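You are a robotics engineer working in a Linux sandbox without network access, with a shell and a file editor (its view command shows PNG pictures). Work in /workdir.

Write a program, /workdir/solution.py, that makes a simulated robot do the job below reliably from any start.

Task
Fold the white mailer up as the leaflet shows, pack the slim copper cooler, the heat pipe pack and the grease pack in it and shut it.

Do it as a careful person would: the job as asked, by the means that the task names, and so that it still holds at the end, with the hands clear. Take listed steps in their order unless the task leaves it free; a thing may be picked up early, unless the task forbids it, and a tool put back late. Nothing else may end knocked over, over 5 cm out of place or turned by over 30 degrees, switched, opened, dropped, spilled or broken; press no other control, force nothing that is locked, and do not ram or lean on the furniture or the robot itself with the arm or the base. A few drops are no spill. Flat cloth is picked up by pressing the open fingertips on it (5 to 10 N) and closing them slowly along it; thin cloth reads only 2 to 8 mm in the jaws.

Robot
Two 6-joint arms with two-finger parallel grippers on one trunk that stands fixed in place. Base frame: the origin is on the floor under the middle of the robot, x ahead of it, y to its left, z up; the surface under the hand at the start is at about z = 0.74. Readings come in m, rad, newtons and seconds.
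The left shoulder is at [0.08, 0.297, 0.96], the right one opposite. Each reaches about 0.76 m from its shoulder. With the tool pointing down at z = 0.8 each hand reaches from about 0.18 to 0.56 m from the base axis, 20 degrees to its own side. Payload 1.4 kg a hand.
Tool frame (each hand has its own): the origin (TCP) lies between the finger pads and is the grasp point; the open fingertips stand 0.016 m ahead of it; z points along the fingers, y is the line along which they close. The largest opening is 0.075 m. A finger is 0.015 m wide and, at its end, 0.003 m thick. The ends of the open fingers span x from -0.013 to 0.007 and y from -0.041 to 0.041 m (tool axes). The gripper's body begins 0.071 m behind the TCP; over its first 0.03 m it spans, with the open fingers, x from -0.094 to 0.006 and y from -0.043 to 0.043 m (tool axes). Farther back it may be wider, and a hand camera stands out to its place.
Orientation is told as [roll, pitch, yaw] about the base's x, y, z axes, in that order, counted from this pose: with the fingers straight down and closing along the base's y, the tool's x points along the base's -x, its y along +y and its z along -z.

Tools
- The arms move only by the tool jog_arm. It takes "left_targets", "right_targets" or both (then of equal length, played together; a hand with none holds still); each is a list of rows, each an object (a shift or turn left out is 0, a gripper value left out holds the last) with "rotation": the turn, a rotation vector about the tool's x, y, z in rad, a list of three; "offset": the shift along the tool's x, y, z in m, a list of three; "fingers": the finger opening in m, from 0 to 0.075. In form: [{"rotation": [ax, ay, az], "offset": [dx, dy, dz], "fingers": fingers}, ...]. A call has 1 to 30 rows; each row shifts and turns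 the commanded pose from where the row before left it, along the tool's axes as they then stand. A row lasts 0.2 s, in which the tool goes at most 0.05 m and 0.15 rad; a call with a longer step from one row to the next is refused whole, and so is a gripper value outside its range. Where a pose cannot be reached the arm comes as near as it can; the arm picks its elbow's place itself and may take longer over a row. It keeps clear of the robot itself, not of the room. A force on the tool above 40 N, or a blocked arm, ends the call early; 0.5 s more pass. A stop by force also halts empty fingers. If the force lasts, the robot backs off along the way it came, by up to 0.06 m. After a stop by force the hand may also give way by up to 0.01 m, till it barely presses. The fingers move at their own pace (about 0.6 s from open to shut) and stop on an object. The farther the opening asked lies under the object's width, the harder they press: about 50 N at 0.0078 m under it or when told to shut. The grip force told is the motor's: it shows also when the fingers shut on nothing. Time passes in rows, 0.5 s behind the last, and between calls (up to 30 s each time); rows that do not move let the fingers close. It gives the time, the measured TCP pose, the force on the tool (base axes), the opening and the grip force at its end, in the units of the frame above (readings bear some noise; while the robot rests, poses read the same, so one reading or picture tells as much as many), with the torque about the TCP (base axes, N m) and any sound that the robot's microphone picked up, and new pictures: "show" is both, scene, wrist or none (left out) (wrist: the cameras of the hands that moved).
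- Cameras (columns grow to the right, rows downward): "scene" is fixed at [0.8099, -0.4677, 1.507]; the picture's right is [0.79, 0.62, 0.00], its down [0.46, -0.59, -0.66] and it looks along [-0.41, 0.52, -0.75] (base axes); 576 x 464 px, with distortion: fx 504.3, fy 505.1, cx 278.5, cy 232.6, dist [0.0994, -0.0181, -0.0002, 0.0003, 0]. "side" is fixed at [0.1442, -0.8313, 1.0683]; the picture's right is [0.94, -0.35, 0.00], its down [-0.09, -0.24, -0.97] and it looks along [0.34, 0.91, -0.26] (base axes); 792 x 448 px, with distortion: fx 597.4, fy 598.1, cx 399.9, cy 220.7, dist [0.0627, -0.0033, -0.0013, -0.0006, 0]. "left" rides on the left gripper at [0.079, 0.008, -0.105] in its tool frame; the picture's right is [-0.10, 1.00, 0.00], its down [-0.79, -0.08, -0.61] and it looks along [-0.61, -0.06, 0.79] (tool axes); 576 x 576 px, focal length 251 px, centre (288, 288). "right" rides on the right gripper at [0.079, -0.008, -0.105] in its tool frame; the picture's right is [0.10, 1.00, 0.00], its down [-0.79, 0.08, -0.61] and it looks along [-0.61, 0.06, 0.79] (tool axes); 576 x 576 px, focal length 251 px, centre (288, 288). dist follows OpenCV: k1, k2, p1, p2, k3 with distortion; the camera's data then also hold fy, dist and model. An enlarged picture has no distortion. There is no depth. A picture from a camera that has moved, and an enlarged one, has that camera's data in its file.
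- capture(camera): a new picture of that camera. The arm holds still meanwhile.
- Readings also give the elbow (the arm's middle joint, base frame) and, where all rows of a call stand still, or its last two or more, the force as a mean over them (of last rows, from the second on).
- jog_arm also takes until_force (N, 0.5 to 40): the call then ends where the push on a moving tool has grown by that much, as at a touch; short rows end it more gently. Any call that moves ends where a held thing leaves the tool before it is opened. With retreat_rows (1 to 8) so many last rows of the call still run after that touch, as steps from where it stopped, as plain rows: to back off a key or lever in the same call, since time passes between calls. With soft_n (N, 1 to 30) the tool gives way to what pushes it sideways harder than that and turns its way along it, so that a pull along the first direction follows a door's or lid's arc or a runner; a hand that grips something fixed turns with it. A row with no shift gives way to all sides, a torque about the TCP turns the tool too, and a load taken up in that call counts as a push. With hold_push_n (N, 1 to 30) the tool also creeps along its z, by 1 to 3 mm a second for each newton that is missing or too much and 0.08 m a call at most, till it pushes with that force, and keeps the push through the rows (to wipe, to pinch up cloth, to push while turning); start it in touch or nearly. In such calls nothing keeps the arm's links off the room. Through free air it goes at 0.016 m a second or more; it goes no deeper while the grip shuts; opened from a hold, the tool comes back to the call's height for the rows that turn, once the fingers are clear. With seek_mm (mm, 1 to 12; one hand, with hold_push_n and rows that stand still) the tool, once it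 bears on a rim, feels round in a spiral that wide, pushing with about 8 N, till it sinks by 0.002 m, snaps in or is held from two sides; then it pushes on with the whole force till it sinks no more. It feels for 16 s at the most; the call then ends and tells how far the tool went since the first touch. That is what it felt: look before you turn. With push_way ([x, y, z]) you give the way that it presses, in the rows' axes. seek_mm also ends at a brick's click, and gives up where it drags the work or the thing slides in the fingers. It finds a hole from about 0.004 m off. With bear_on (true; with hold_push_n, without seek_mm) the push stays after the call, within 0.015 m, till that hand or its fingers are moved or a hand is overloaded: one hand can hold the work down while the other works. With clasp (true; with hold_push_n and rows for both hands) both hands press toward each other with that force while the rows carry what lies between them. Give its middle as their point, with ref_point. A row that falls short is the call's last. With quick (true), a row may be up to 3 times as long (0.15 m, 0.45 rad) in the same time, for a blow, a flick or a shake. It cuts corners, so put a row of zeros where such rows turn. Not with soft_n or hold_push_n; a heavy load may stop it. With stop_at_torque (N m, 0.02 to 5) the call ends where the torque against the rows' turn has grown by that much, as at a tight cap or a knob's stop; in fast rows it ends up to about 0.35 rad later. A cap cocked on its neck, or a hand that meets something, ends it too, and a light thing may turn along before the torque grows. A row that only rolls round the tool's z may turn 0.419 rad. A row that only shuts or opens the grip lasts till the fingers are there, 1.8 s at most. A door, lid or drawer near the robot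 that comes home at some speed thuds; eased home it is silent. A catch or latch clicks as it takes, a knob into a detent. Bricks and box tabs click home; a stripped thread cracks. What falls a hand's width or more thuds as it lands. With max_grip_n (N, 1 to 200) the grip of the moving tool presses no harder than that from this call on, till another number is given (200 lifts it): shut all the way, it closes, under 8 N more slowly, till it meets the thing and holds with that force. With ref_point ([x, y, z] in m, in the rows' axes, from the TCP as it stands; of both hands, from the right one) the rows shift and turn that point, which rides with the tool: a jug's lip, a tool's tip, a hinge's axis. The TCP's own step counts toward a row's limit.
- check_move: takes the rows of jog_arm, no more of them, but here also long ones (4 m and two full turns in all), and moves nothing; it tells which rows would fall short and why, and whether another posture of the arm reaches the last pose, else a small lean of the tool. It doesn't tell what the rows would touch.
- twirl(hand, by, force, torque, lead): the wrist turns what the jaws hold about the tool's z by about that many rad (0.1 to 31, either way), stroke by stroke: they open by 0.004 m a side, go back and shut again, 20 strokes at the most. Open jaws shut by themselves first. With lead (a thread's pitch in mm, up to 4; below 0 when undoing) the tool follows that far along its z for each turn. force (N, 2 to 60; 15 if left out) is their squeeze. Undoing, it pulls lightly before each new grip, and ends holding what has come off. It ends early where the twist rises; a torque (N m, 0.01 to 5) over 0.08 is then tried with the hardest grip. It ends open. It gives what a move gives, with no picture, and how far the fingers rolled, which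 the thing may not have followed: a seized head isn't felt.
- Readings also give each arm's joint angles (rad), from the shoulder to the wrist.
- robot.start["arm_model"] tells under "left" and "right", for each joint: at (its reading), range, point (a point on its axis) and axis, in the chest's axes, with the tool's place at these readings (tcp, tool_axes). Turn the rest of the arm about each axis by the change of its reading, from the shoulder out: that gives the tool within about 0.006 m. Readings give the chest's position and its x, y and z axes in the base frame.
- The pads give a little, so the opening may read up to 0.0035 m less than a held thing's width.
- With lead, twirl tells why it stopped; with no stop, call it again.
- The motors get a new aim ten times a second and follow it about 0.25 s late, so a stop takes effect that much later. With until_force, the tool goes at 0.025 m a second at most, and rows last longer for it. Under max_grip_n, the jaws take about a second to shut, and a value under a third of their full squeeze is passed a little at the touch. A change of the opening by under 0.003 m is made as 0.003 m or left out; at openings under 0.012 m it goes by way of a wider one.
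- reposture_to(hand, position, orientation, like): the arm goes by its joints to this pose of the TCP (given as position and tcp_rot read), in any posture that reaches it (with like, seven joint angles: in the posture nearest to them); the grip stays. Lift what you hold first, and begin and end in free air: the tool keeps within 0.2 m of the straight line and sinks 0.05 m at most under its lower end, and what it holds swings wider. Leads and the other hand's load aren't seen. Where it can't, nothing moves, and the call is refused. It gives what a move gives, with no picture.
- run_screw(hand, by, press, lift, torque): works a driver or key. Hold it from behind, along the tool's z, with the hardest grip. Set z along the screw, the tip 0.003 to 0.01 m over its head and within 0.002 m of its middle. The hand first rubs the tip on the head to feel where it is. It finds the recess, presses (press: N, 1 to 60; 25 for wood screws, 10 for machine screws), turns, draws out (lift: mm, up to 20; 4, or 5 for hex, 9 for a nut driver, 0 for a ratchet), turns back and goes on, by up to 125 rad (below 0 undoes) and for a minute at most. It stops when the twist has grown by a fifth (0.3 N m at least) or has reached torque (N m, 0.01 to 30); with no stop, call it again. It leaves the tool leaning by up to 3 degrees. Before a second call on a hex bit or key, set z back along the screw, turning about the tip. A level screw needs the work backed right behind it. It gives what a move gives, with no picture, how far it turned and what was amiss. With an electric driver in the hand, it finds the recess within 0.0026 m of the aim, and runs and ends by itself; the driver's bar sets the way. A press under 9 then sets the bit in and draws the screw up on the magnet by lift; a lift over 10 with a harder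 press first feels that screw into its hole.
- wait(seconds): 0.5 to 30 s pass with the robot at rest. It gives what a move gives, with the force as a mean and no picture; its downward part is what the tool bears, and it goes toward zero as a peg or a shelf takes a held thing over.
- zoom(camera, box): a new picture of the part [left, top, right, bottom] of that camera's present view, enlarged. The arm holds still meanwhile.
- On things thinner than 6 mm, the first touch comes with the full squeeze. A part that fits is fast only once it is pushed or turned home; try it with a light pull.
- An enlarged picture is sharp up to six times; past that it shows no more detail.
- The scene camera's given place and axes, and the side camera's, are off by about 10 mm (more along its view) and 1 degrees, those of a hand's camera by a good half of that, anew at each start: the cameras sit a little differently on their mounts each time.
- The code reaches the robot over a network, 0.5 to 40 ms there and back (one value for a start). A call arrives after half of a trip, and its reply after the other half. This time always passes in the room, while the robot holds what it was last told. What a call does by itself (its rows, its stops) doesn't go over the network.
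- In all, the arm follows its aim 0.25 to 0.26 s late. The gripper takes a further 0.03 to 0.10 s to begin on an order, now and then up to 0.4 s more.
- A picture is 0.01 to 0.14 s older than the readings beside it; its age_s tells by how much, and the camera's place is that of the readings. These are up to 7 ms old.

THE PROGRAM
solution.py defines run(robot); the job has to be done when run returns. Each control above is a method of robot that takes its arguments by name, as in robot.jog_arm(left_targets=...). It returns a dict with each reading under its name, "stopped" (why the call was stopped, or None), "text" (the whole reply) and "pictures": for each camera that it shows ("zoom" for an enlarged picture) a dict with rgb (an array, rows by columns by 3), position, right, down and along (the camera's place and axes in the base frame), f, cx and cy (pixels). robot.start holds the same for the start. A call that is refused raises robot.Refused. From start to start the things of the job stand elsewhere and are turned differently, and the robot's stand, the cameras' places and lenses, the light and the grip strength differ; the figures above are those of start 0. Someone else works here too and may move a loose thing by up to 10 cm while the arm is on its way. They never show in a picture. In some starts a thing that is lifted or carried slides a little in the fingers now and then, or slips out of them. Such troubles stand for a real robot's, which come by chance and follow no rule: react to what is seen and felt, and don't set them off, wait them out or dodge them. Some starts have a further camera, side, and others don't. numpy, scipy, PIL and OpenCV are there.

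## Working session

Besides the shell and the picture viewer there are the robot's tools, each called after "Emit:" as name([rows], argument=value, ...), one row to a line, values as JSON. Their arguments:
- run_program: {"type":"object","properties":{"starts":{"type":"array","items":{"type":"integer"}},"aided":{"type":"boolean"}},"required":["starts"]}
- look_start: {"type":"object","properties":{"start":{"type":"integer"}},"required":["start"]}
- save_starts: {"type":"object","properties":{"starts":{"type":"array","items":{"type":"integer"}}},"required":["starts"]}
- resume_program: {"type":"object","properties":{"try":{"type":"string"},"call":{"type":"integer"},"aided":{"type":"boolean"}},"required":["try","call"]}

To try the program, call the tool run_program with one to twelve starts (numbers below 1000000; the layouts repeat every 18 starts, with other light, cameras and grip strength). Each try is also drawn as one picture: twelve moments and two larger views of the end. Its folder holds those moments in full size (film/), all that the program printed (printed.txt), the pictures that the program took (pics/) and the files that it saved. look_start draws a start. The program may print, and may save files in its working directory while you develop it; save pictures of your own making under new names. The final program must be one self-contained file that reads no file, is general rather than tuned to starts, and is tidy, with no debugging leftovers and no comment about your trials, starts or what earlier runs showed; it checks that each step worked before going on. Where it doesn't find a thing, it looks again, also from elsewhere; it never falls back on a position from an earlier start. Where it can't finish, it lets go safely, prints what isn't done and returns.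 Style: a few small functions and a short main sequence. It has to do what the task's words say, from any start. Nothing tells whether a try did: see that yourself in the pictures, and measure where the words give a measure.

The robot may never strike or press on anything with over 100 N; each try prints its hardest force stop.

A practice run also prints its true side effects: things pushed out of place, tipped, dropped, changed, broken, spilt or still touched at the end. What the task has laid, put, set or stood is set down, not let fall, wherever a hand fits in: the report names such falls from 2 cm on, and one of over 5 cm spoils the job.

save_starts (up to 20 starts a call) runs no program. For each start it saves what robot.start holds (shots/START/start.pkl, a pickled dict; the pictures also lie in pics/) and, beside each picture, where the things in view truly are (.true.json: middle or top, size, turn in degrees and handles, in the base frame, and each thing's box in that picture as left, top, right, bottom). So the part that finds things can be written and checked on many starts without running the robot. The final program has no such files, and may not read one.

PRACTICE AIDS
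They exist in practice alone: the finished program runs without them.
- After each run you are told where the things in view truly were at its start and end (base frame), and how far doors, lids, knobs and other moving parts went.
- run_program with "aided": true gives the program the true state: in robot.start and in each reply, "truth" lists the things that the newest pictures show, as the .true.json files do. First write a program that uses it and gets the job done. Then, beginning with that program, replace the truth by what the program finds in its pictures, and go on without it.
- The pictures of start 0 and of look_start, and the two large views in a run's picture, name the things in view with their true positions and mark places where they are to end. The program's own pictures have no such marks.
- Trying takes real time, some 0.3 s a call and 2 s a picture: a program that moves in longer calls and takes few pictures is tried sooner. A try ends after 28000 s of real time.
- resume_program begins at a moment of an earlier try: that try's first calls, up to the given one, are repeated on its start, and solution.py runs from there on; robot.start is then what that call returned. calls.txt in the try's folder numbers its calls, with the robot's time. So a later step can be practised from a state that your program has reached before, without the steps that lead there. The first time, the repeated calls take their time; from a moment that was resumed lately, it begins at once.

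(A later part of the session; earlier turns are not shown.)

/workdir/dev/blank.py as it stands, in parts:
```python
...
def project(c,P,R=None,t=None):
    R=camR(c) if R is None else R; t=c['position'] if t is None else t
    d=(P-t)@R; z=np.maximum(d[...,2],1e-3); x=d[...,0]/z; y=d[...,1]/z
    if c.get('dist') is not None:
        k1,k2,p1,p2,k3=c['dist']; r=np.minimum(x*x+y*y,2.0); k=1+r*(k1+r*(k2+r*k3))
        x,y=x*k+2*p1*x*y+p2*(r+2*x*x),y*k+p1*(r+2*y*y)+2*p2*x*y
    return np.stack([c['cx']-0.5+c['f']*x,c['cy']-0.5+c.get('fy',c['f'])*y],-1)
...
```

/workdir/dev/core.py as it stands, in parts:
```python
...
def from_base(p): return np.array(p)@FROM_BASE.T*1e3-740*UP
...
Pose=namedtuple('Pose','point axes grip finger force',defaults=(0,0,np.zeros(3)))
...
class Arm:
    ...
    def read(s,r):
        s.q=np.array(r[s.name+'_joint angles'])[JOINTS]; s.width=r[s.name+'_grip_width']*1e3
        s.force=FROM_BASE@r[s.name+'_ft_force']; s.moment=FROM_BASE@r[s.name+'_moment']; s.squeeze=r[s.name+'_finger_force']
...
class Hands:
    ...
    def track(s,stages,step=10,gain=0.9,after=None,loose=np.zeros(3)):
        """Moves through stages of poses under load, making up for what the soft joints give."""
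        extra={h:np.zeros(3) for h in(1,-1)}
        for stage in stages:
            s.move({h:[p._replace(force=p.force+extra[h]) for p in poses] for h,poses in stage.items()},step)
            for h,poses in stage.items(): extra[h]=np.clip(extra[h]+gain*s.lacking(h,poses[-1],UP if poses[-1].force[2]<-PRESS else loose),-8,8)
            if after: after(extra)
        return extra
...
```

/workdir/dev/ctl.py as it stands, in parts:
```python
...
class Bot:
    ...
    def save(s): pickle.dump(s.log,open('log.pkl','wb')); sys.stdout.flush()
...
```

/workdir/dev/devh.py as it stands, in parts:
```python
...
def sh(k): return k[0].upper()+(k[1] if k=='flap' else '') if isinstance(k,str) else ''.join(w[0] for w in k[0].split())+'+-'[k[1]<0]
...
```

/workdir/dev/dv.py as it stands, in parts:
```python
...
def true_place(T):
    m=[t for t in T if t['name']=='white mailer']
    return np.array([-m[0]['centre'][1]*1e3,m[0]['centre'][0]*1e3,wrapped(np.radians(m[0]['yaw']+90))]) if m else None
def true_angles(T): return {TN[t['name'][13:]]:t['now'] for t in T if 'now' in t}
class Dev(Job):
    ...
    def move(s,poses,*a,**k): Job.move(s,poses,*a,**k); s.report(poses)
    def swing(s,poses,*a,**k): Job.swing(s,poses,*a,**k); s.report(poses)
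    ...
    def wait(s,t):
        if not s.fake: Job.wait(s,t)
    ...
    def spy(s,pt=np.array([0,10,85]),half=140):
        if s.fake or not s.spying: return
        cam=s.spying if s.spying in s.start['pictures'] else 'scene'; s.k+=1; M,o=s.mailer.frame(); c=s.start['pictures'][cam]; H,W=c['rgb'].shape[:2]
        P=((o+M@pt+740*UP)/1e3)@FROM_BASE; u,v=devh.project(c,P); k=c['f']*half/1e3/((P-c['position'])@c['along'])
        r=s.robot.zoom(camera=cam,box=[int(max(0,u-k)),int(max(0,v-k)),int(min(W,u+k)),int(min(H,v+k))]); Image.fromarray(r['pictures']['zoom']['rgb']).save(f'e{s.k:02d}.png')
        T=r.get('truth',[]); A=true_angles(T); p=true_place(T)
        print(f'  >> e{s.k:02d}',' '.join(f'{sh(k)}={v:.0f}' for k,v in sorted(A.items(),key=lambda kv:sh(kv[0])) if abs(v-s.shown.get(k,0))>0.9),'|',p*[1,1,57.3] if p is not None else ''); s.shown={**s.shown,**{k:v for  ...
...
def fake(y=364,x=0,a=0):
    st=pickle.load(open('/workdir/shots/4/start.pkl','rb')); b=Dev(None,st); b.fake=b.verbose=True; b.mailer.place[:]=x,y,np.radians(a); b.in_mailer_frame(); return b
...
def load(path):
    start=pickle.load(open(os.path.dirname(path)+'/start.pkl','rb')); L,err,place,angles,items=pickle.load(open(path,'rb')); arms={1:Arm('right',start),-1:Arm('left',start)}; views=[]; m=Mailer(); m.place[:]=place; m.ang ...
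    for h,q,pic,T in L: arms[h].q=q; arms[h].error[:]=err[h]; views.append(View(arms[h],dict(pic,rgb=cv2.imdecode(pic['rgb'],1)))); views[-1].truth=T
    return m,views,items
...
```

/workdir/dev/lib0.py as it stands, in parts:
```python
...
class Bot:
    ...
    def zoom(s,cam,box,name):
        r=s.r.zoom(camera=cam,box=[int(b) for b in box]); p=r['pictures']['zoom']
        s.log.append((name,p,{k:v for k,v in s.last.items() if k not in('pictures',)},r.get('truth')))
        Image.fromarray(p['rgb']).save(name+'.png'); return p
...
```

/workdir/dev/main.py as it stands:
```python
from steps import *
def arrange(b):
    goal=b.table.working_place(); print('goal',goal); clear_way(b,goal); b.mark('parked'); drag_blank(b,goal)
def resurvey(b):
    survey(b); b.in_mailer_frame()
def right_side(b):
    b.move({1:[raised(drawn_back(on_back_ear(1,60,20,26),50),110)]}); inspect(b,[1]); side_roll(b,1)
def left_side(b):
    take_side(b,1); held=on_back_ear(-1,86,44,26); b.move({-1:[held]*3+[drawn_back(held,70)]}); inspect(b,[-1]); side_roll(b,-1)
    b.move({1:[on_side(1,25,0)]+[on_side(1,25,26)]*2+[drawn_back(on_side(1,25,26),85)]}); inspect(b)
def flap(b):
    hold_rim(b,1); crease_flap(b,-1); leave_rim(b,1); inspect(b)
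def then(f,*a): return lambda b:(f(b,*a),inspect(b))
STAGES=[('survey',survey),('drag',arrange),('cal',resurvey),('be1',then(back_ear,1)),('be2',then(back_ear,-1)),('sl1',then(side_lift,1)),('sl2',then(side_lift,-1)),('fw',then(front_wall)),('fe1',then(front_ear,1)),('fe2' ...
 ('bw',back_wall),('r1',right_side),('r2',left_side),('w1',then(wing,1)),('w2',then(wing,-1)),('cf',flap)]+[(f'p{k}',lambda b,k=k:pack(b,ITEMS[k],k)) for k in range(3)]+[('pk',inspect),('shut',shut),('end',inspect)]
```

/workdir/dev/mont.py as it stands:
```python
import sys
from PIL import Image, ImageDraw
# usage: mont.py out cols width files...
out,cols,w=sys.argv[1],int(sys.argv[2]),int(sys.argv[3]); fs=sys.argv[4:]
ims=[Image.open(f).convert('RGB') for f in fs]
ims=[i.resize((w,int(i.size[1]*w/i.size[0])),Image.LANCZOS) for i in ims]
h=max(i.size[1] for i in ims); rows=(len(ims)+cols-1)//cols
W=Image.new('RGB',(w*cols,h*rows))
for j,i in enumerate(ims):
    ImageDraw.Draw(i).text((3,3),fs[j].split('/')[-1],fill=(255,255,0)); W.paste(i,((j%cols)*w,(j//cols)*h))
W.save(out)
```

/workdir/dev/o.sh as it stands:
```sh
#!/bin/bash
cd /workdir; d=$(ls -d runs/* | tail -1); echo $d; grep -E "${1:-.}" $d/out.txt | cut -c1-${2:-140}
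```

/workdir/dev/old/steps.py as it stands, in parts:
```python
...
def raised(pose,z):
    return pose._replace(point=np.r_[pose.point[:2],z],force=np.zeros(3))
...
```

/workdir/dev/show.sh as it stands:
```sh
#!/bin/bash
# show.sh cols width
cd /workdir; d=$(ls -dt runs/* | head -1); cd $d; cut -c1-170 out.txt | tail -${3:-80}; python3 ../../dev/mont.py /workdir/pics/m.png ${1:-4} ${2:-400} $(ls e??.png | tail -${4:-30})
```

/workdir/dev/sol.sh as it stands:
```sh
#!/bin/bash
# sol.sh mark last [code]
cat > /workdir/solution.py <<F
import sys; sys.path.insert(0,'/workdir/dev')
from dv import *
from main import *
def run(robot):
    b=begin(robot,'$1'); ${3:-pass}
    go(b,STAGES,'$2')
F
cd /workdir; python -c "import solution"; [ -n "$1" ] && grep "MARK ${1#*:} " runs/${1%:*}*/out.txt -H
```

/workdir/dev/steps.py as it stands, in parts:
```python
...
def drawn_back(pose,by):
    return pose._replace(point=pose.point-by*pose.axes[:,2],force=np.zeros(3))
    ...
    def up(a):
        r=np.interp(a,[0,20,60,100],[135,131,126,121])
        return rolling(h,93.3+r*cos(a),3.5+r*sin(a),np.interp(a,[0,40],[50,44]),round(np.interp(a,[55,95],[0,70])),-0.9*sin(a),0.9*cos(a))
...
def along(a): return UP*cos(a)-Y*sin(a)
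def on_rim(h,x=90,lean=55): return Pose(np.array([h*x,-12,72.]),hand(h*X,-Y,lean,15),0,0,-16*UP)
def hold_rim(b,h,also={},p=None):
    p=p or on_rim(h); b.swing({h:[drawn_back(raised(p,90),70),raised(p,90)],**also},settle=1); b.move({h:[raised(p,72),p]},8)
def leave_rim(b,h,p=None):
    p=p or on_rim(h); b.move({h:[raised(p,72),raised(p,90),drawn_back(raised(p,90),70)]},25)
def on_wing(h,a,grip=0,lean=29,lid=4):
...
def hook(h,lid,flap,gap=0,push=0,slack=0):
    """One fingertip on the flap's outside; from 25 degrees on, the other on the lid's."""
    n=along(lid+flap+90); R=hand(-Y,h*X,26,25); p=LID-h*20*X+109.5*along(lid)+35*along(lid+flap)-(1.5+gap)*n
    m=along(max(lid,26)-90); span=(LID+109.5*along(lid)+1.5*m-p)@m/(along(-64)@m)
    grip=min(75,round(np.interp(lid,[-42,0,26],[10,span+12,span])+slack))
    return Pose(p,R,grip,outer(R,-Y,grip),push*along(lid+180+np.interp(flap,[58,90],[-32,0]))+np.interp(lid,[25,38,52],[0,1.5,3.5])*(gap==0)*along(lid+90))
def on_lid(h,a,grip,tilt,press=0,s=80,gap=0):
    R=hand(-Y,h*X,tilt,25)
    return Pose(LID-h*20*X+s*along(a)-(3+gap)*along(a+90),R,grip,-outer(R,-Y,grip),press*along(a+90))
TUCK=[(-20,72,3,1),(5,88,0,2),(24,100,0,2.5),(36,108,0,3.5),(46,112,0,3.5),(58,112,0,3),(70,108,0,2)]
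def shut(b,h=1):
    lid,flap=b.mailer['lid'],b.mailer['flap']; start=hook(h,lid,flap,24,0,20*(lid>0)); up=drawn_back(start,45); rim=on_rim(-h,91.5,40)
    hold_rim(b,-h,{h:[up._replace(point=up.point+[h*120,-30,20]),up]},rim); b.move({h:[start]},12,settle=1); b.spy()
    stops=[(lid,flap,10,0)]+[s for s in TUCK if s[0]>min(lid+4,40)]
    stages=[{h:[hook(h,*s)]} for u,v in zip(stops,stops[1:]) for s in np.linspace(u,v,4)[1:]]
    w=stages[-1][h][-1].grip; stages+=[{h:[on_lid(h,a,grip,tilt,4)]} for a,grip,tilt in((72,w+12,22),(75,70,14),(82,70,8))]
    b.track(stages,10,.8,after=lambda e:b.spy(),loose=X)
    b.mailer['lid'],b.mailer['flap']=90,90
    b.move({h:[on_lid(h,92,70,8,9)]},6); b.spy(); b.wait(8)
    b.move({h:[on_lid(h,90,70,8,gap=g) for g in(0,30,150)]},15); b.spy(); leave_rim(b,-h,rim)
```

Emit:
resume_program(try="080_start2", call=736, aided=true)

```text
start 2: the program crashed; ended at 698 s after 1 calls; force stops 0; side effects: parcel left roll is still touched; picture: runs/082_start2/film.png
truly, at the start (base frame, m): white mailer middle [0.361, 0.12, 0.741], turned -117.0 degrees; slim copper cooler middle [0.249, 0.358, 0.748], turned -173.0 degrees; white mailer inside top [0.365, 0.118, 0.743], turned -117.0 degrees; heat pipe pack middle [0.463, -0.206, 0.748], turned -147.0 degrees; grease pack middle [0.441, 0.445, 0.748], turned -70.0 degrees; white mailer right wall top middle [0.287, -0.027, 0.741], turned to 0.0 degrees (shut 90.0, open 0.0); white mailer right inner wall middle [0.271, -0.06, 0.741], turned to 0.0 degrees (shut 90.0, open 0.0); white mailer left front ear middle [0.333, 0.263, 0.741], turned to -0.0 degrees (shut 90.0, open 0.0); white mailer right outer wall middle [0.304, 0.006, 0.741], turned to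 -0.0 degrees (shut 90.0, open 0.0); white mailer right front ear middle [0.23, 0.057, 0.741], turned to -0.0 degrees (shut 90.0, open 0.0); white mailer right back ear middle [0.389, -0.023, 0.741], turned to 0.0 degrees (shut 90.0, open 0.0); white mailer left outer wall middle [0.418, 0.234, 0.741], turned to -0.0 degrees (shut 90.0, open 0.0); white mailer left wall top middle [0.435, 0.267, 0.741], turned to 0.0 degrees (shut 90.0, open 0.0); white mailer front wall middle [0.28, 0.16, 0.741], turned to 0.0 degrees (shut 90.0, open 0.0); white mailer left inner wall middle [0.451, 0.3, 0.741], turned to 0.0 degrees (shut 90.0, open 0.0); white mailer right lid wing middle [0.473, -0.056, 0.741], turned to 0.0 degrees (shut 90.0, open 0.0)
truly, at the end (base frame, m): white mailer middle [0.373, 0.001, 0.741], turned -88.0 degrees; slim copper cooler middle [0.249, 0.358, 0.748], turned -173.0 degrees; white mailer inside top [0.377, 0.002, 0.743], turned -88.0 degrees; heat pipe pack middle [0.445, -0.396, 0.748], turned 180.0 degrees; grease pack middle [0.441, 0.445, 0.748], turned -70.0 degrees; white mailer left wall top middle [0.37, 0.091, 0.81], turned to 86.2 degrees (shut 90.0, open 0.0); white mailer left outer wall middle [0.37, 0.095, 0.776], turned to 90.4 degrees (shut 90.0, open 0.0); white mailer left inner wall middle [0.37, 0.087, 0.776], turned to 93.1 degrees (shut 90.0, open 0.0); white mailer left front ear middle [0.339, 0.09, 0.774], turned to 90.0 degrees (shut 90.0, open 0.0); white mailer right lid wing middle [0.406, -0.081, 0.864], turned to 86.5 degrees (shut 90.0, open 0.0); white mailer left lid wing middle [0.426, 0.11, 0.864], turned to 0.0 degrees (shut 90.0, open 0.0); white mailer tuck flap middle [0.432, 0.003, 0.949], turned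 to -9.2 degrees (shut 90.0, open 0.0); white mailer right wall top middle [0.375, -0.089, 0.81], turned to 81.2 degrees (shut 90.0, open 0.0); white mailer front wall middle [0.316, 0.0, 0.775], turned to 89.4 degrees (shut 90.0, open 0.0); white mailer lid middle [0.429, 0.003, 0.864], turned to 1.1 degrees (shut 90.0, open 0.0); white mailer back wall middle [0.429, 0.003, 0.776], turned to 89.8 degrees (shut 90.0, open 0.0)
truly, parts that move: white mailer right wall top turns from 90 (shut) to 0 (open) degrees: 0 at the start, 0 to 81.2 on the way, 81.2 at the end; white mailer right inner wall turns from 90 (shut) to 0 (open) degrees: 0 at the start, 0 to 98.1 on the way, 98.1 at the end; white mailer left front ear turns from 90 (shut) to 0 (open) degrees: -0 at the start, -0 to 90.1 on the way, 90 at the end; white mailer right outer wall turns from 90 (shut) to 0 (open) degrees: -0 at the start, -0 to 89.7 on the way, 89.7 at the end; white mailer right front ear turns from 90 (shut) to 0 (open) degrees: -0 at the start, -0 to 89.5 on the way, 89.5 at the end; white mailer right back ear turns from 90 (shut) to 0 (open) degrees: 0 at the start, 0 to 89.5 on the way, 89.5 at the end; white mailer left outer wall turns from 90 (shut) to 0 (open) degrees: -0 at the start, -0 to 90.4 on the way, 90.4 at the end; white mailer left wall top turns from 90 (shut) to 0 (open) degrees: 0 at the start, 0 to 86.2 on the way, 86.2 at the end
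Traceback (most recent call last):
  File "solution.py", line 6, in run
    r=robot.capture(camera='scene'); print(r['clock'],true_place(r['truth'])*[1,1,57.3],{sh(k):v for k,v in true_angles(r['truth']).items()})
                                           ~^^^^^^^^^
KeyError: 'clock'
```

```bash
cd /workdir; dev/o.sh . 250
```

```text
runs/082_start2
```

```bash
cd /workdir; cat > solution.py <<'E'
import sys; sys.path.insert(0,'/workdir/dev')
from dv import *
def run(robot):
    sys.stdout=open('out.txt','w')
    r=robot.capture(camera='scene'); print(true_place(r['truth'])*[1,1,57.3],{sh(k):v for k,v in true_angles(r['truth']).items()})
    print(from_base(robot.start['left_position']),from_base(robot.start['right_position'])); sys.stdout.flush()
E
```

```text
(no output)
```

Emit:
resume_program(try="080_start2", call=740, aided=true)

```text
start 2: the program ran to its end; ended at 704 s after 1 calls; force stops 0; side effects: none; picture: runs/083_start2/film.png
truly, at the start (base frame, m): white mailer middle [0.361, 0.12, 0.741], turned -117.0 degrees; slim copper cooler middle [0.249, 0.358, 0.748], turned -173.0 degrees; white mailer inside top [0.365, 0.118, 0.743], turned -117.0 degrees; heat pipe pack middle [0.463, -0.206, 0.748], turned -147.0 degrees; grease pack middle [0.441, 0.445, 0.748], turned -70.0 degrees; white mailer right wall top middle [0.287, -0.027, 0.741], turned to 0.0 degrees (shut 90.0, open 0.0); white mailer right inner wall middle [0.271, -0.06, 0.741], turned to 0.0 degrees (shut 90.0, open 0.0); white mailer left front ear middle [0.333, 0.263, 0.741], turned to -0.0 degrees (shut 90.0, open 0.0); white mailer right outer wall middle [0.304, 0.006, 0.741], turned to -0.0 degrees (shut 90.0, open 0.0); white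 mailer right front ear middle [0.23, 0.057, 0.741], turned to -0.0 degrees (shut 90.0, open 0.0); white mailer right back ear middle [0.389, -0.023, 0.741], turned to 0.0 degrees (shut 90.0, open 0.0); white mailer left outer wall middle [0.418, 0.234, 0.741], turned to -0.0 degrees (shut 90.0, open 0.0); white mailer left wall top middle [0.435, 0.267, 0.741], turned to 0.0 degrees (shut 90.0, open 0.0); white mailer front wall middle [0.28, 0.16, 0.741], turned to 0.0 degrees (shut 90.0, open 0.0); white mailer left inner wall middle [0.451, 0.3, 0.741], turned to 0.0 degrees (shut 90.0, open 0.0); white mailer right lid wing middle [0.473, -0.056, 0.741], turned to 0.0 degrees (shut 90.0, open 0.0)
truly, at the end (base frame, m): white mailer middle [0.316, 0.059, 0.789], turned -90.0 degrees; slim copper cooler middle [0.249, 0.358, 0.748], turned -173.0 degrees; white mailer inside top [0.32, 0.059, 0.788], turned -90.0 degrees; heat pipe pack middle [0.445, -0.396, 0.748], turned 180.0 degrees; grease pack middle [0.441, 0.445, 0.748], turned -70.0 degrees; white mailer left wall top middle [0.348, 0.147, 0.853], turned to 86.2 degrees (shut 90.0, open 0.0); white mailer left front ear middle [0.304, 0.147, 0.837], turned to 89.5 degrees (shut 90.0, open 0.0); white mailer left outer wall middle [0.332, 0.151, 0.823], turned to 89.6 degrees (shut 90.0, open 0.0); white mailer left inner wall middle [0.332, 0.144, 0.823], turned to 93.2 degrees (shut 90.0, open 0.0); white mailer left lid wing middle [0.423, 0.163, 0.875], turned to 0.0 degrees (shut 90.0, open 0.0); white mailer front wall middle [0.282, 0.056, 0.845], turned to 89.4 degrees (shut 90.0, open 0.0); white mailer lid middle [0.424, 0.056, 0.87], turned to 1.0 degrees (shut 90.0, open 0.0); white mailer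 back wall middle [0.382, 0.059, 0.791], turned to 89.8 degrees (shut 90.0, open 0.0); white mailer right lid wing middle [0.402, -0.028, 0.877], turned to 86.4 degrees (shut 90.0, open 0.0); white mailer tuck flap middle [0.468, 0.052, 0.942], turned to -9.2 degrees (shut 90.0, open 0.0); white mailer right wall top middle [0.349, -0.034, 0.844], turned to 81.2 degrees (shut 90.0, open 0.0)
truly, parts that move: white mailer right wall top turns from 90 (shut) to 0 (open) degrees: 0 at the start, 0 to 81.2 on the way, 81.2 at the end; white mailer right inner wall turns from 90 (shut) to 0 (open) degrees: 0 at the start, 0 to 0 on the way, 0 at the end; white mailer left front ear turns from 90 (shut) to 0 (open) degrees: -0 at the start, -0 to 90 on the way, 89.5 at the end; white mailer right outer wall turns from 90 (shut) to 0 (open) degrees: -0 at the start, -0 to -0 on the way, -0 at the end; white mailer right front ear turns from 90 (shut) to 0 (open) degrees: -0 at the start, -0 to -0 on the way, -0 at the end; white mailer right back ear turns from 90 (shut) to 0 (open) degrees: 0 at the start, 0 to 0 on the way, 0 at the end; white mailer left outer wall turns from 90 (shut) to 0 (open) degrees: -0 at the start, -0 to 90.4 on the way, 89.6 at the end; white mailer left wall top turns from 90 (shut) to 0 (open) degrees: 0 at the start, 0 to 86.2 on the way, 86.2 at the end
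```

```bash
cd /workdir; cat > solution.py <<'E'
import sys; sys.path.insert(0,'/workdir/dev')
from dv import *
def run(robot):
    sys.stdout=open('out.txt','w')
    Image.fromarray(robot.zoom(camera='left',box=[228,200,348,320])['pictures']['zoom']['rgb']).save('e01.png')
    Image.fromarray(robot.zoom(camera='left',box=[128,100,448,420])['pictures']['zoom']['rgb']).save('e02.png')
    st=pickle.load(open('/workdir/runs/080_start2/start.pkl','rb')); c=st['pictures']['scene']; u,v=devh.project(c,np.array([.345,.147,.855]))
    Image.fromarray(robot.zoom(camera='scene',box=[int(u-40),int(v-40),int(u+40),int(v+40)])['pictures']['zoom']['rgb']).save('e03.png')
E
```

```text
(no output)
```

Emit:
resume_program(try="080_start2", call=740)

```text
start 2: the program ran to its end; ended at 704 s after 3 calls; force stops 0; side effects: none; picture: runs/084_start2/film.png
truly, at the start (base frame, m): white mailer middle [0.361, 0.12, 0.741], turned -117.0 degrees; slim copper cooler middle [0.249, 0.358, 0.748], turned -173.0 degrees; white mailer inside top [0.365, 0.118, 0.743], turned -117.0 degrees; heat pipe pack middle [0.463, -0.206, 0.748], turned -147.0 degrees; grease pack middle [0.441, 0.445, 0.748], turned -70.0 degrees; white mailer right wall top middle [0.287, -0.027, 0.741], turned to 0.0 degrees (shut 90.0, open 0.0); white mailer right inner wall middle [0.271, -0.06, 0.741], turned to 0.0 degrees (shut 90.0, open 0.0); white mailer left front ear middle [0.333, 0.263, 0.741], turned to -0.0 degrees (shut 90.0, open 0.0); white mailer right outer wall middle [0.304, 0.006, 0.741], turned to -0.0 degrees (shut 90.0, open 0.0); white mailer right front ear middle [0.23, 0.057, 0.741], turned to -0.0 degrees (shut 90.0, open 0.0); white mailer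 right back ear middle [0.389, -0.023, 0.741], turned to 0.0 degrees (shut 90.0, open 0.0); white mailer left outer wall middle [0.418, 0.234, 0.741], turned to -0.0 degrees (shut 90.0, open 0.0); white mailer left wall top middle [0.435, 0.267, 0.741], turned to 0.0 degrees (shut 90.0, open 0.0); white mailer front wall middle [0.28, 0.16, 0.741], turned to 0.0 degrees (shut 90.0, open 0.0); white mailer left inner wall middle [0.451, 0.3, 0.741], turned to 0.0 degrees (shut 90.0, open 0.0); white mailer right lid wing middle [0.473, -0.056, 0.741], turned to 0.0 degrees (shut 90.0, open 0.0)
truly, at the end (base frame, m): white mailer middle [0.314, 0.059, 0.788], turned -90.0 degrees; slim copper cooler middle [0.249, 0.358, 0.748], turned -173.0 degrees; white mailer inside top [0.318, 0.059, 0.788], turned -90.0 degrees; heat pipe pack middle [0.445, -0.396, 0.748], turned 180.0 degrees; grease pack middle [0.441, 0.445, 0.748], turned -70.0 degrees; white mailer left wall top middle [0.347, 0.147, 0.852], turned to 86.2 degrees (shut 90.0, open 0.0); white mailer left front ear middle [0.302, 0.147, 0.837], turned to 89.5 degrees (shut 90.0, open 0.0); white mailer left outer wall middle [0.331, 0.151, 0.823], turned to 89.6 degrees (shut 90.0, open 0.0); white mailer left inner wall middle [0.331, 0.144, 0.823], turned to 93.2 degrees (shut 90.0, open 0.0); white mailer left lid wing middle [0.423, 0.162, 0.873], turned to 0.0 degrees (shut 90.0, open 0.0); white mailer front wall middle [0.281, 0.056, 0.845], turned to 89.4 degrees (shut 90.0, open 0.0); white mailer lid middle [0.423, 0.055, 0.868], turned to 1.0 degrees (shut 90.0, open 0.0); white mailer back wall middle [0.38, 0.059, 0.79], turned to 89.8 degrees (shut 90.0, open 0.0); white mailer right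 lid wing middle [0.401, -0.029, 0.876], turned to 86.4 degrees (shut 90.0, open 0.0); white mailer tuck flap middle [0.468, 0.052, 0.94], turned to -9.2 degrees (shut 90.0, open 0.0); white mailer right wall top middle [0.348, -0.034, 0.843], turned to 81.2 degrees (shut 90.0, open 0.0)
truly, parts that move: white mailer right wall top turns from 90 (shut) to 0 (open) degrees: 0 at the start, 0 to 81.2 on the way, 81.2 at the end; white mailer right inner wall turns from 90 (shut) to 0 (open) degrees: 0 at the start, 0 to 0 on the way, 0 at the end; white mailer left front ear turns from 90 (shut) to 0 (open) degrees: -0 at the start, -0 to 90 on the way, 89.5 at the end; white mailer right outer wall turns from 90 (shut) to 0 (open) degrees: -0 at the start, -0 to -0 on the way, -0 at the end; white mailer right front ear turns from 90 (shut) to 0 (open) degrees: -0 at the start, -0 to -0 on the way, -0 at the end; white mailer right back ear turns from 90 (shut) to 0 (open) degrees: 0 at the start, 0 to 0 on the way, 0 at the end; white mailer left outer wall turns from 90 (shut) to 0 (open) degrees: -0 at the start, -0 to 90.4 on the way, 89.6 at the end; white mailer left wall top turns from 90 (shut) to 0 (open) degrees: 0 at the start, 0 to 86.2 on the way, 86.2 at the end
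```

```bash
cd /workdir; dev/show.sh 3 520
```

```text
(no output)
```

View /workdir/pics/m.png

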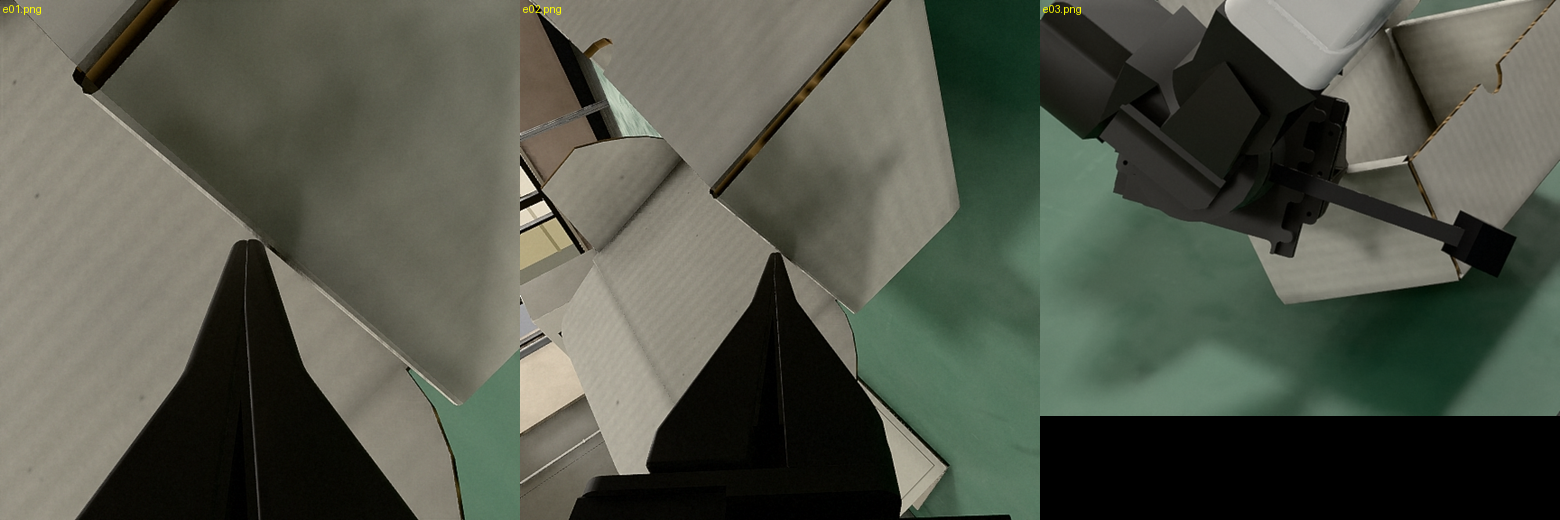

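```bash
cd /workdir; cat dev/gshape.py; sed -n 1,121p dev/devh.py | cut -c1-260 | grep -n -A14 "def cloud\|def clear\|def report\|GRIP\|^def finger" | head -90; python - <<'E'
import sys; sys.path.insert(0,'/workdir/dev')
from dv import *
b=fake()
print(np.degrees(b.arm[1].limits).round())
E
```

```text
import sys,pickle,glob; sys.path.insert(0,'/workdir/dev')
from ctl import *
from blank import samp
st=pickle.load(open('/workdir/shots/4/start.pkl','rb')); a=Arm('right',st); a.err=pickle.load(open('/workdir/dev/cal4.pkl','rb'))['right']
L=pickle.load(open(glob.glob('/workdir/runs/024*/log.pkl')[0],'rb')); out=[]
for k,plane in ((0,'xz'),(2,'yz'),(4,'yz')):
    n,pic,last,tr=L[k]; a.read(last); p,R=a.true()
    u,v=np.meshgrid(np.arange(-130,130,0.4),np.arange(-290,30,0.4))
    P=np.stack([u,u*0-38,v],-1) if plane=='xz' else np.stack([u*0,u,v],-1)
    if plane=='xz' and (R[:,1]@(pic['position']-p))>0: P[...,1]=38
    im=samp(pic['rgb'],project(pic,p+P@R.T/1e3)); im=(255*(im/255.)**0.55).astype('u1')
    for g in range(-120,130,20):
        x=int((g+130)/.4); im[:,x]=im[:,x]//2+np.array([127,0,0],'u1'); cv2.putText(im,str(g),(x-12,12),0,.35,(255,255,0))
    for g in range(-280,30,20):
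        y=int((g+290)/.4); im[y]=im[y]//2+np.array([127,0,0],'u1'); cv2.putText(im,str(g),(2,y),0,.35,(255,255,0))
    out.append(im)
Image.fromarray(np.hstack(out)).save('/workdir/pics/m2.png')
50:    def report(s,poses):
51-        if not s.verbose: return
52-        for h,p in poses.items():
53-            a=s.arm[h]; p=p[-1]
54-            if s.fake: print(' LR'[(h+3)//2],np.round(p.point),'q',np.degrees(a.goal).round().astype(int).tolist(),s.clear(h))
55-            else: print(' LR'[(h+3)//2],np.round(p.point),'e',s.tip(h,p.finger)-p.point,'F',(s.frame()[0].T@a.force).round(),'w %.1f/%.0f t %.0f'%(a.width,a.squeeze,s.reply['clock']))
56:    def cloud(s,h,q=None):
57-        a=s.arm[h]; p,R=a.true(a.goal if q is None else q); G,lab=gpoints(a.grip); W=[G@R.T+p]
58-        p0,_,P,A=a.chain(a.goal if q is None else q); P=P+p-p0; c=P[4]+A[4]*((P[5]-P[4])@A[4]); u=A[4]*np.sign(A[4]@(P[3]-P[2])); v=np.cross(u,R[:,2])
59-        H=[c+t*u+r*(v*cos(k)+R[:,2]*sin(k)) for t in range(0,105,8) for k in range(0,360,15) for r in([33] if t<100 else [10,22,33])]
60-        d=unit(P[3]-P[2]); v=unit(np.cross(d,UP)); w=np.cross(d,v)
61-        F=[P[3]-t*d+36*(v*cos(k)+w*sin(k)) for t in range(-30,200,12) for k in range(0,360,20)]
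62-        return np.vstack(W+[H,F]),lab+['motor']*len(H)+['arm']*len(F)
63:    def clear(s,h):
64-        W,lab=s.cloud(h); M,o=s.frame(); P=(W-o)@M; out=[]; deep=np.array([not(l[0]=='f' and int(l.split('t')[1])<9) for l in lab])
65-        for n,(R,t) in panel_frames(s.angle).items():
66-            d=pdist((P-t)@R,PANELS[n].outline)+np.where(deep,0,0 if abs(R[2,2])<.999 else 99)
67-            d=d+np.where(P[:,2]<12,99*(abs(R[2,2])>.999),0); i=d.argmin()
68-            if d[i]<7: out.append('%s:%.0f(%s)'%(sh(n),d[i],lab[i]))
69-        d=np.linalg.norm(np.maximum(W[:,[1,2]]-[172,110],0),axis=1); i=d.argmin()
70-        if d[i]<10: out.append('BEAM:%.0f(%s)'%(d[i] if d[i] else (W[:,1]-172)[d==0].min(),lab[i]))
71-        body=np.array([l[0]!='f' for l in lab]); 
72-        if P[body,2].min()<25: out.append('TABLE:%.0f'%P[body,2].min())
73-        from scipy.spatial import cKDTree
74-        d=cKDTree(s.cloud(-h)[0]).query(W)[0].min()
75-        if d<45: out.append('ARM:%.0f'%d)
76-        return ' '.join(out)
77-    def play(s,paths,settle,**o):
[[-145.  170.]
 [ -85.  115.]
 [   5.  172.]
 [ -81.   81.]
 [   7.  173.]
 [-114.  114.]]
```

```bash
cd /workdir; grep -n -A16 "def gpoints" dev/*.py | cut -c1-250 | head -40; python dev/gshape.py 2>&1 | tail -2
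```

```text
dev/devh.py:10:def gpoints(g):
dev/devh.py-11-    t=[0,10,22,39,51,58,70]; xm=[-5,-11,-20,-40,-60,-80,-98]; th=[2.5,5,8,12,16,18,20]; P=[]; lab=[]
dev/devh.py-12-    for k in(1,-1):
dev/devh.py-13-        for d in np.arange(0,80,4.):
dev/devh.py-14-            x0=np.interp(d,t,xm); T=np.interp(d,t,th)
dev/devh.py-15-            for x in np.linspace(x0,7,int((7-x0)/4)+2):
dev/devh.py-16-                for y in(0,T*np.interp(x,[x0,max(x0+1,-10)],[.4,1])): P.append((x,k*(g/2+y),16-d)); lab.append('f%+d t%d'%(k,d))
dev/devh.py-17-    W=max(43,g/2+22)
dev/devh.py-18-    for x in np.linspace(-94,6,21):
dev/devh.py-19-        for y in np.linspace(-W,W,21):
dev/devh.py-20-            for d in(80 if abs(y)>43 else 87,100): P.append((x,y,16-d)); lab.append('rail')
dev/devh.py-21-    for a in range(0,360,12):
dev/devh.py-22-        for d in range(100,211,8): P.append((-44+29*cos(a),29*sin(a),16-d)); lab.append('cyl')
dev/devh.py-23-        for d in range(210,250,8): P.append((-44+42*cos(a),42*sin(a),16-d)); lab.append('wrist')
dev/devh.py-24-    for x in np.linspace(70,100,6):
dev/devh.py-25-        for y in np.linspace(-18,18,6):
dev/devh.py-26-            for d in(108,124,140): P.append((x,y,16-d)); lab.append('cam')
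```

View /workdir/pics/m2.png

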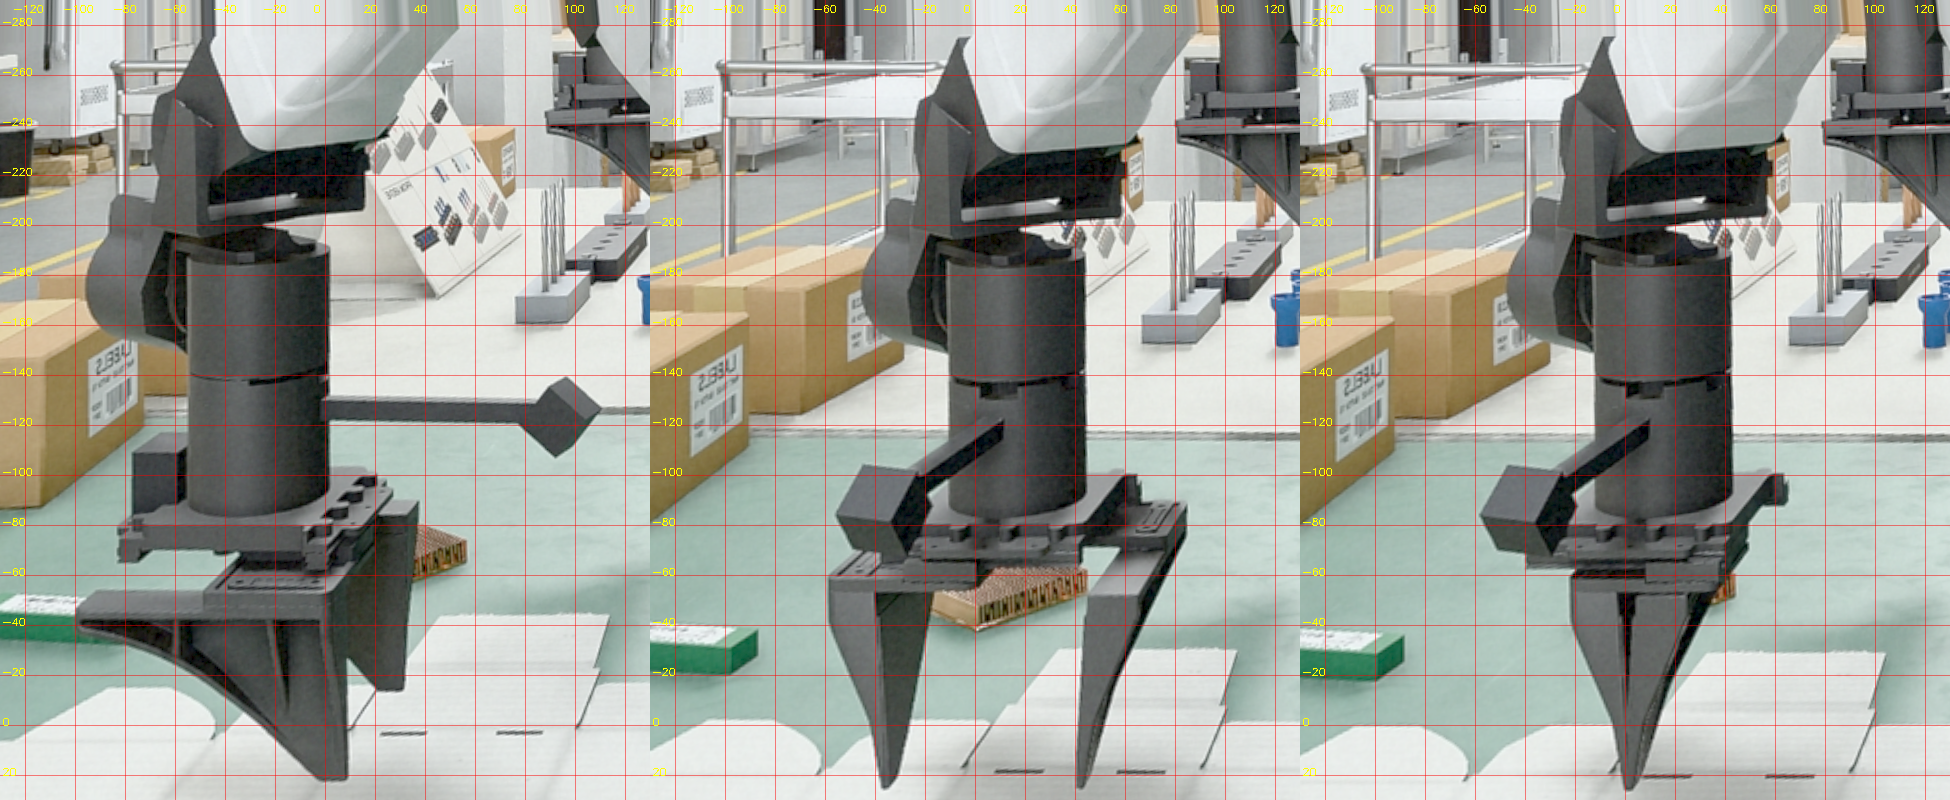

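```bash
cd /workdir; python - <<'E'
s=open('dev/steps.py').read()
s=s.replace("def on_rim(h,x=90,lean=55): return Pose(np.array([h*x,-12,72.])","def on_rim(h,x=80,lean=55): return Pose(np.array([h*x,-12,72.])")
a=s.index("def shut(")
s=s[:a]+'''def shut(b,h=1,holder=True):
    lid,flap=b.mailer['lid'],b.mailer['flap']; start=hook(h,lid,flap,24,0,20*(lid>0)); up=drawn_back(start,45)
    way={h:[up._replace(point=up.point+[h*120,-30,20]),up]}
    hold_rim(b,-h,way) if holder else b.swing(way)
    b.move({h:[start]},12,settle=1); b.spy()
    stops=[(lid,flap,10,0)]+[s for s in TUCK if s[0]>min(lid+4,40)]
    stages=[{h:[hook(h,*s)]} for u,v in zip(stops,stops[1:]) for s in np.linspace(u,v,4)[1:]]
    w=stages[-1][h][-1].grip; stages+=[{h:[on_lid(h,a,grip,tilt,4)]} for a,grip,tilt in((72,w+12,22),(75,70,14),(82,70,8))]
    b.track(stages,10,.8,after=lambda e:b.spy(),loose=X)
    b.mailer['lid'],b.mailer['flap']=90,90
    b.move({h:[on_lid(h,92,70,8,9)]},6); b.spy(); b.wait(8)
    b.move({h:[on_lid(h,90,70,8,gap=g) for g in(0,30,150)]},15); b.spy()
'''
open('dev/steps.py','w').write(s)
E
dev/sol.sh 074:pk end "b.spying='side'; STAGES[-2]=('shut',lambda b:shut(b,1,False))"
```

```text
runs/074_start4/out.txt:----- MARK pk call 899 t 844
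```

Emit:
resume_program(try="074_start4", call=899, aided=true)

```text
start 4: the program ran to its end; ended at 905 s after 101 calls; force stops 0; side effects: none; picture: runs/085_start4/film.png
truly, at the start (base frame, m): white mailer middle [0.359, 0.013, 0.741], turned -90.0 degrees; slim copper cooler middle [0.464, 0.322, 0.748], turned 128.0 degrees; white mailer inside top [0.363, 0.013, 0.743], turned -90.0 degrees; heat pipe pack middle [0.448, -0.297, 0.748], turned -32.0 degrees; grease pack middle [0.633, 0.233, 0.748], turned -173.0 degrees; white mailer right outer wall middle [0.358, -0.115, 0.741], turned to -0.0 degrees (shut 90.0, open 0.0); white mailer right front ear middle [0.269, -0.101, 0.741], turned to -0.0 degrees (shut 90.0, open 0.0); white mailer right wall top middle [0.358, -0.152, 0.741], turned to 0.0 degrees (shut 90.0, open 0.0); white mailer right inner wall middle [0.358, -0.189, 0.741], turned to 0.0 degrees (shut 90.0, open 0.0); white mailer right back ear middle [0.448, -0.103, 0.741], turned to 0.0 degrees (shut 90.0, open 0.0); white mailer front wall middle [0.269, 0.014, 0.741], turned to 0.0 degrees (shut 90.0, open 0.0); white mailer back wall middle [0.45, 0.012, 0.741], turned to -0.0 degrees (shut 90.0, open 0.0); white mailer right lid wing middle [0.538, -0.096, 0.741], turned to 0.0 degrees (shut 90.0, open 0.0); white mailer left front ear middle [0.271, 0.129, 0.741], turned to -0.0 degrees (shut 90.0, open 0.0); white mailer lid middle [0.539, 0.011, 0.741], turned to -0.0 degrees (shut 90.0, open 0.0); white mailer left outer wall middle [0.361, 0.14, 0.741], turned to -0.0 degrees (shut 90.0, open 0.0)
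truly, at the end (base frame, m): white mailer middle [0.394, -0.008, 0.741], turned -93.0 degrees; slim copper cooler middle [0.392, -0.007, 0.751], turned 86.0 degrees; heat pipe pack middle [0.401, -0.01, 0.767], turned 86.0 degrees; grease pack middle [0.399, 0.0, 0.783], turned 86.0 degrees; white mailer tuck flap middle [0.329, -0.004, 0.862], turned to 48.6 degrees (shut 90.0, open 0.0); white mailer left lid wing middle [0.394, 0.075, 0.819], turned to 88.5 degrees (shut 90.0, open 0.0); white mailer right lid wing middle [0.385, -0.09, 0.819], turned to 88.5 degrees (shut 90.0, open 0.0); white mailer left wall top middle [0.399, 0.082, 0.809], turned to 93.1 degrees (shut 90.0, open 0.0); white mailer right wall top middle [0.389, -0.098, 0.81], turned to 82.0 degrees (shut 90.0, open 0.0); white mailer lid middle [0.404, -0.008, 0.84], turned to 55.2 degrees (shut 90.0, open 0.0); white mailer left outer wall middle [0.399, 0.086, 0.776], turned to 89.6 degrees (shut 90.0, open 0.0); white mailer left inner wall middle [0.399, 0.079, 0.776], turned to 86.3 degrees (shut 90.0, open 0.0); white mailer right outer wall middle [0.389, -0.101, 0.776], turned to 89.7 degrees (shut 90.0, open 0.0); white mailer right inner wall middle [0.389, -0.094, 0.777], turned to 97.4 degrees (shut 90.0, open 0.0); white mailer left back ear middle [0.43, 0.081, 0.774], turned to 89.5 degrees (shut 90.0, open 0.0); white mailer front wall middle [0.338, -0.005, 0.775], turned to 91.0 degrees (shut 90.0, open 0.0)
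truly, parts that move: white mailer right outer wall turns from 90 (shut) to 0 (open) degrees: -0 at the start, -0 to 89.7 on the way, 89.7 at the end; white mailer right front ear turns from 90 (shut) to 0 (open) degrees: -0 at the start, -0 to 89.5 on the way, 89.5 at the end; white mailer right wall top turns from 90 (shut) to 0 (open) degrees: 0 at the start, 0 to 82 on the way, 82 at the end; white mailer right inner wall turns from 90 (shut) to 0 (open) degrees: 0 at the start, 0 to 97.4 on the way, 97.4 at the end; white mailer right back ear turns from 90 (shut) to 0 (open) degrees: 0 at the start, 0 to 89.5 on the way, 89.5 at the end; white mailer front wall turns from 90 (shut) to 0 (open) degrees: 0 at the start, 0 to 91.1 on the way, 91 at the end; white mailer back wall turns from 90 (shut) to 0 (open) degrees: -0 at the start, -0 to 91.1 on the way, 91.1 at the end; white mailer right lid wing turns from 90 (shut) to 0 (open) degrees: 0 at the start, 0 to 89.1 on the way, 88.5 at the end
```

```bash
cd /workdir; dev/o.sh . 120
```

```text
runs/085_start4
  >> e01 B=89 Fl=58 L=-41 | [  7. 377.  -2.]
  >> e02 Fl=62 L=-34 | [  7. 377.  -2.]
  >> e03 Fl=66 L=-26 | [  7. 377.  -2.]
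  >> e04 B=90 Fl=67 L=-20 | [  7. 377.  -2.]
  >> e05 Fl=69 L=-12 | [  7. 377.  -2.]
  >> e06 F=89 Fl=77 L=-3 | [  7. 377.  -2.]
  >> e07 Fl=87 L=7 | [  7. 377.  -2.]
  >> e08 Fl=91 L=15 | [  7. 377.  -2.]
  >> e09 Fl=96 L=21 | [  7. 377.  -2.]
  >> e10 Fl=102 L=28 | [  7. 377.  -2.]
  >> e11 Fl=105 L=33 w+=87 | [  7. 377.  -2.]
  >> e12 Fl=106 L=37 w-=88 | [  7. 377.  -2.]
  >> e13 Fl=96 L=46 w+=88 | [  9. 391.  -4.]
  >> e14 Fl=95 L=48 | [  9. 391.  -4.]
  >> e15 Fl=93 L=52 | [  9. 391.  -4.]
  >> e16 L=55 | [  9. 391.  -4.]
  >> e17 Fl=91 L=58 w-=88 | [  9. 391.  -4.]
  >> e18 Fl=90 L=61 | [  9. 391.  -4.]
  >> e19 L=64 | [  9. 391.  -4.]
  >> e20 Fl=87 | [  8. 398.  -5.]
  >> e21 Fl=85 L=67 | [  8. 398.  -5.]
  >> e22 Fl=81 L=71 | [  8. 398.  -5.]
  >> e23 Fl=61 L=72 | [  8. 395.  -3.]
  >> e24  | [  8. 394.  -3.]
  >> e25 L=79 | [  8. 394.  -3.]
  >> e26 F=91 Fl=44 L=87 | [  8. 394.  -3.]
  >> e27 Fl=49 L=55 | [  8. 394.  -3.]
----- MARK shut call 985 t 893
inspect [ 1.2 14.6 -0.7] [77.9 76.8 78.9 79.5 61.5 80.1]
  >> n28 t=905 place-true [  0.7 -15.9   0.1] 
----- MARK end call 1000 t 905
```

```bash
cd /workdir; python - <<'E'
s=open('dev/steps.py').read()
s=s.replace("b.move({h:[raised(p,72),raised(p,90),drawn_back(raised(p,90),70)]},25)","b.move({h:[raised(p,74),drawn_back(raised(p,84),10),drawn_back(raised(p,90),70)]},25)")
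s=s.replace("def shut(b,h=1,holder=True):","def shut(b,h=1,x=88):")
s=s.replace("hold_rim(b,-h,way) if holder else b.swing(way)","rim=on_rim(-h,x,40); hold_rim(b,-h,way,rim)")
s=s.replace("after=lambda e:b.spy(),loose=X)","after=lambda e:b.spy(),loose=X); leave_rim(b,-h,rim)")
open('dev/steps.py','w').write(s)
E
dev/sol.sh 074:pk end "b.spying='side'; STAGES[-2]=('shut',lambda b:shut(b,1,85))"
```

```text
runs/074_start4/out.txt:----- MARK pk call 899 t 844
```

Emit:
resume_program(try="074_start4", call=899, aided=true)

```text
start 4: the program ran to its end; ended at 913 s after 107 calls; force stops 0; side effects: none; picture: runs/086_start4/film.png
truly, at the start (base frame, m): white mailer middle [0.359, 0.013, 0.741], turned -90.0 degrees; slim copper cooler middle [0.464, 0.322, 0.748], turned 128.0 degrees; white mailer inside top [0.363, 0.013, 0.743], turned -90.0 degrees; heat pipe pack middle [0.448, -0.297, 0.748], turned -32.0 degrees; grease pack middle [0.633, 0.233, 0.748], turned -173.0 degrees; white mailer right outer wall middle [0.358, -0.115, 0.741], turned to -0.0 degrees (shut 90.0, open 0.0); white mailer right front ear middle [0.269, -0.101, 0.741], turned to -0.0 degrees (shut 90.0, open 0.0); white mailer right wall top middle [0.358, -0.152, 0.741], turned to 0.0 degrees (shut 90.0, open 0.0); white mailer right inner wall middle [0.358, -0.189, 0.741], turned to 0.0 degrees (shut 90.0, open 0.0); white mailer right back ear middle [0.448, -0.103, 0.741], turned to 0.0 degrees (shut 90.0, open 0.0); white mailer front wall middle [0.269, 0.014, 0.741], turned to 0.0 degrees (shut 90.0, open 0.0); white mailer back wall middle [0.45, 0.012, 0.741], turned to -0.0 degrees (shut 90.0, open 0.0); white mailer right lid wing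 middle [0.538, -0.096, 0.741], turned to 0.0 degrees (shut 90.0, open 0.0); white mailer left front ear middle [0.271, 0.129, 0.741], turned to -0.0 degrees (shut 90.0, open 0.0); white mailer lid middle [0.539, 0.011, 0.741], turned to -0.0 degrees (shut 90.0, open 0.0); white mailer left outer wall middle [0.361, 0.14, 0.741], turned to -0.0 degrees (shut 90.0, open 0.0)
truly, at the end (base frame, m): white mailer middle [0.377, -0.007, 0.741], turned -92.0 degrees; slim copper cooler middle [0.376, -0.006, 0.751], turned 88.0 degrees; heat pipe pack middle [0.385, -0.009, 0.767], turned 87.0 degrees; grease pack middle [0.383, 0.001, 0.783], turned 88.0 degrees; white mailer right wall top middle [0.374, -0.098, 0.81], turned to 82.0 degrees (shut 90.0, open 0.0); white mailer left wall top middle [0.38, 0.083, 0.809], turned to 93.5 degrees (shut 90.0, open 0.0); white mailer left front ear middle [0.348, 0.084, 0.774], turned to 89.5 degrees (shut 90.0, open 0.0); white mailer left lid wing middle [0.381, 0.075, 0.782], turned to 89.1 degrees (shut 90.0, open 0.0); white mailer right lid wing middle [0.376, -0.09, 0.782], turned to 89.2 degrees (shut 90.0, open 0.0); white mailer right front ear middle [0.342, -0.096, 0.774], turned to 89.5 degrees (shut 90.0, open 0.0); white mailer left outer wall middle [0.38, 0.086, 0.776], turned to 89.6 degrees (shut 90.0, open 0.0); white mailer right outer wall middle [0.374, -0.101, 0.776], turned to 89.6 degrees (shut 90.0, open 0.0); white mailer right inner wall middle [0.374, -0.094, 0.777], turned to 97.4 degrees (shut 90.0, open 0.0); white mailer left inner wall middle [0.38, 0.079, 0.776], turned to 85.9 degrees (shut 90.0, open 0.0); white mailer lid middle [0.378, -0.007, 0.807], turned to 91.5 degrees (shut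 90.0, open 0.0); white mailer left back ear middle [0.411, 0.082, 0.774], turned to 89.5 degrees (shut 90.0, open 0.0)
truly, parts that move: white mailer right outer wall turns from 90 (shut) to 0 (open) degrees: -0 at the start, -0 to 89.6 on the way, 89.6 at the end; white mailer right front ear turns from 90 (shut) to 0 (open) degrees: -0 at the start, -0 to 89.5 on the way, 89.5 at the end; white mailer right wall top turns from 90 (shut) to 0 (open) degrees: 0 at the start, 0 to 82 on the way, 82 at the end; white mailer right inner wall turns from 90 (shut) to 0 (open) degrees: 0 at the start, 0 to 97.4 on the way, 97.4 at the end; white mailer right back ear turns from 90 (shut) to 0 (open) degrees: 0 at the start, 0 to 89.5 on the way, 89.5 at the end; white mailer front wall turns from 90 (shut) to 0 (open) degrees: 0 at the start, 0 to 89.4 on the way, 89.4 at the end; white mailer back wall turns from 90 (shut) to 0 (open) degrees: -0 at the start, -0 to 91.1 on the way, 90.9 at the end; white mailer right lid wing turns from 90 (shut) to 0 (open) degrees: 0 at the start, 0 to 89.2 on the way, 89.2 at the end
```

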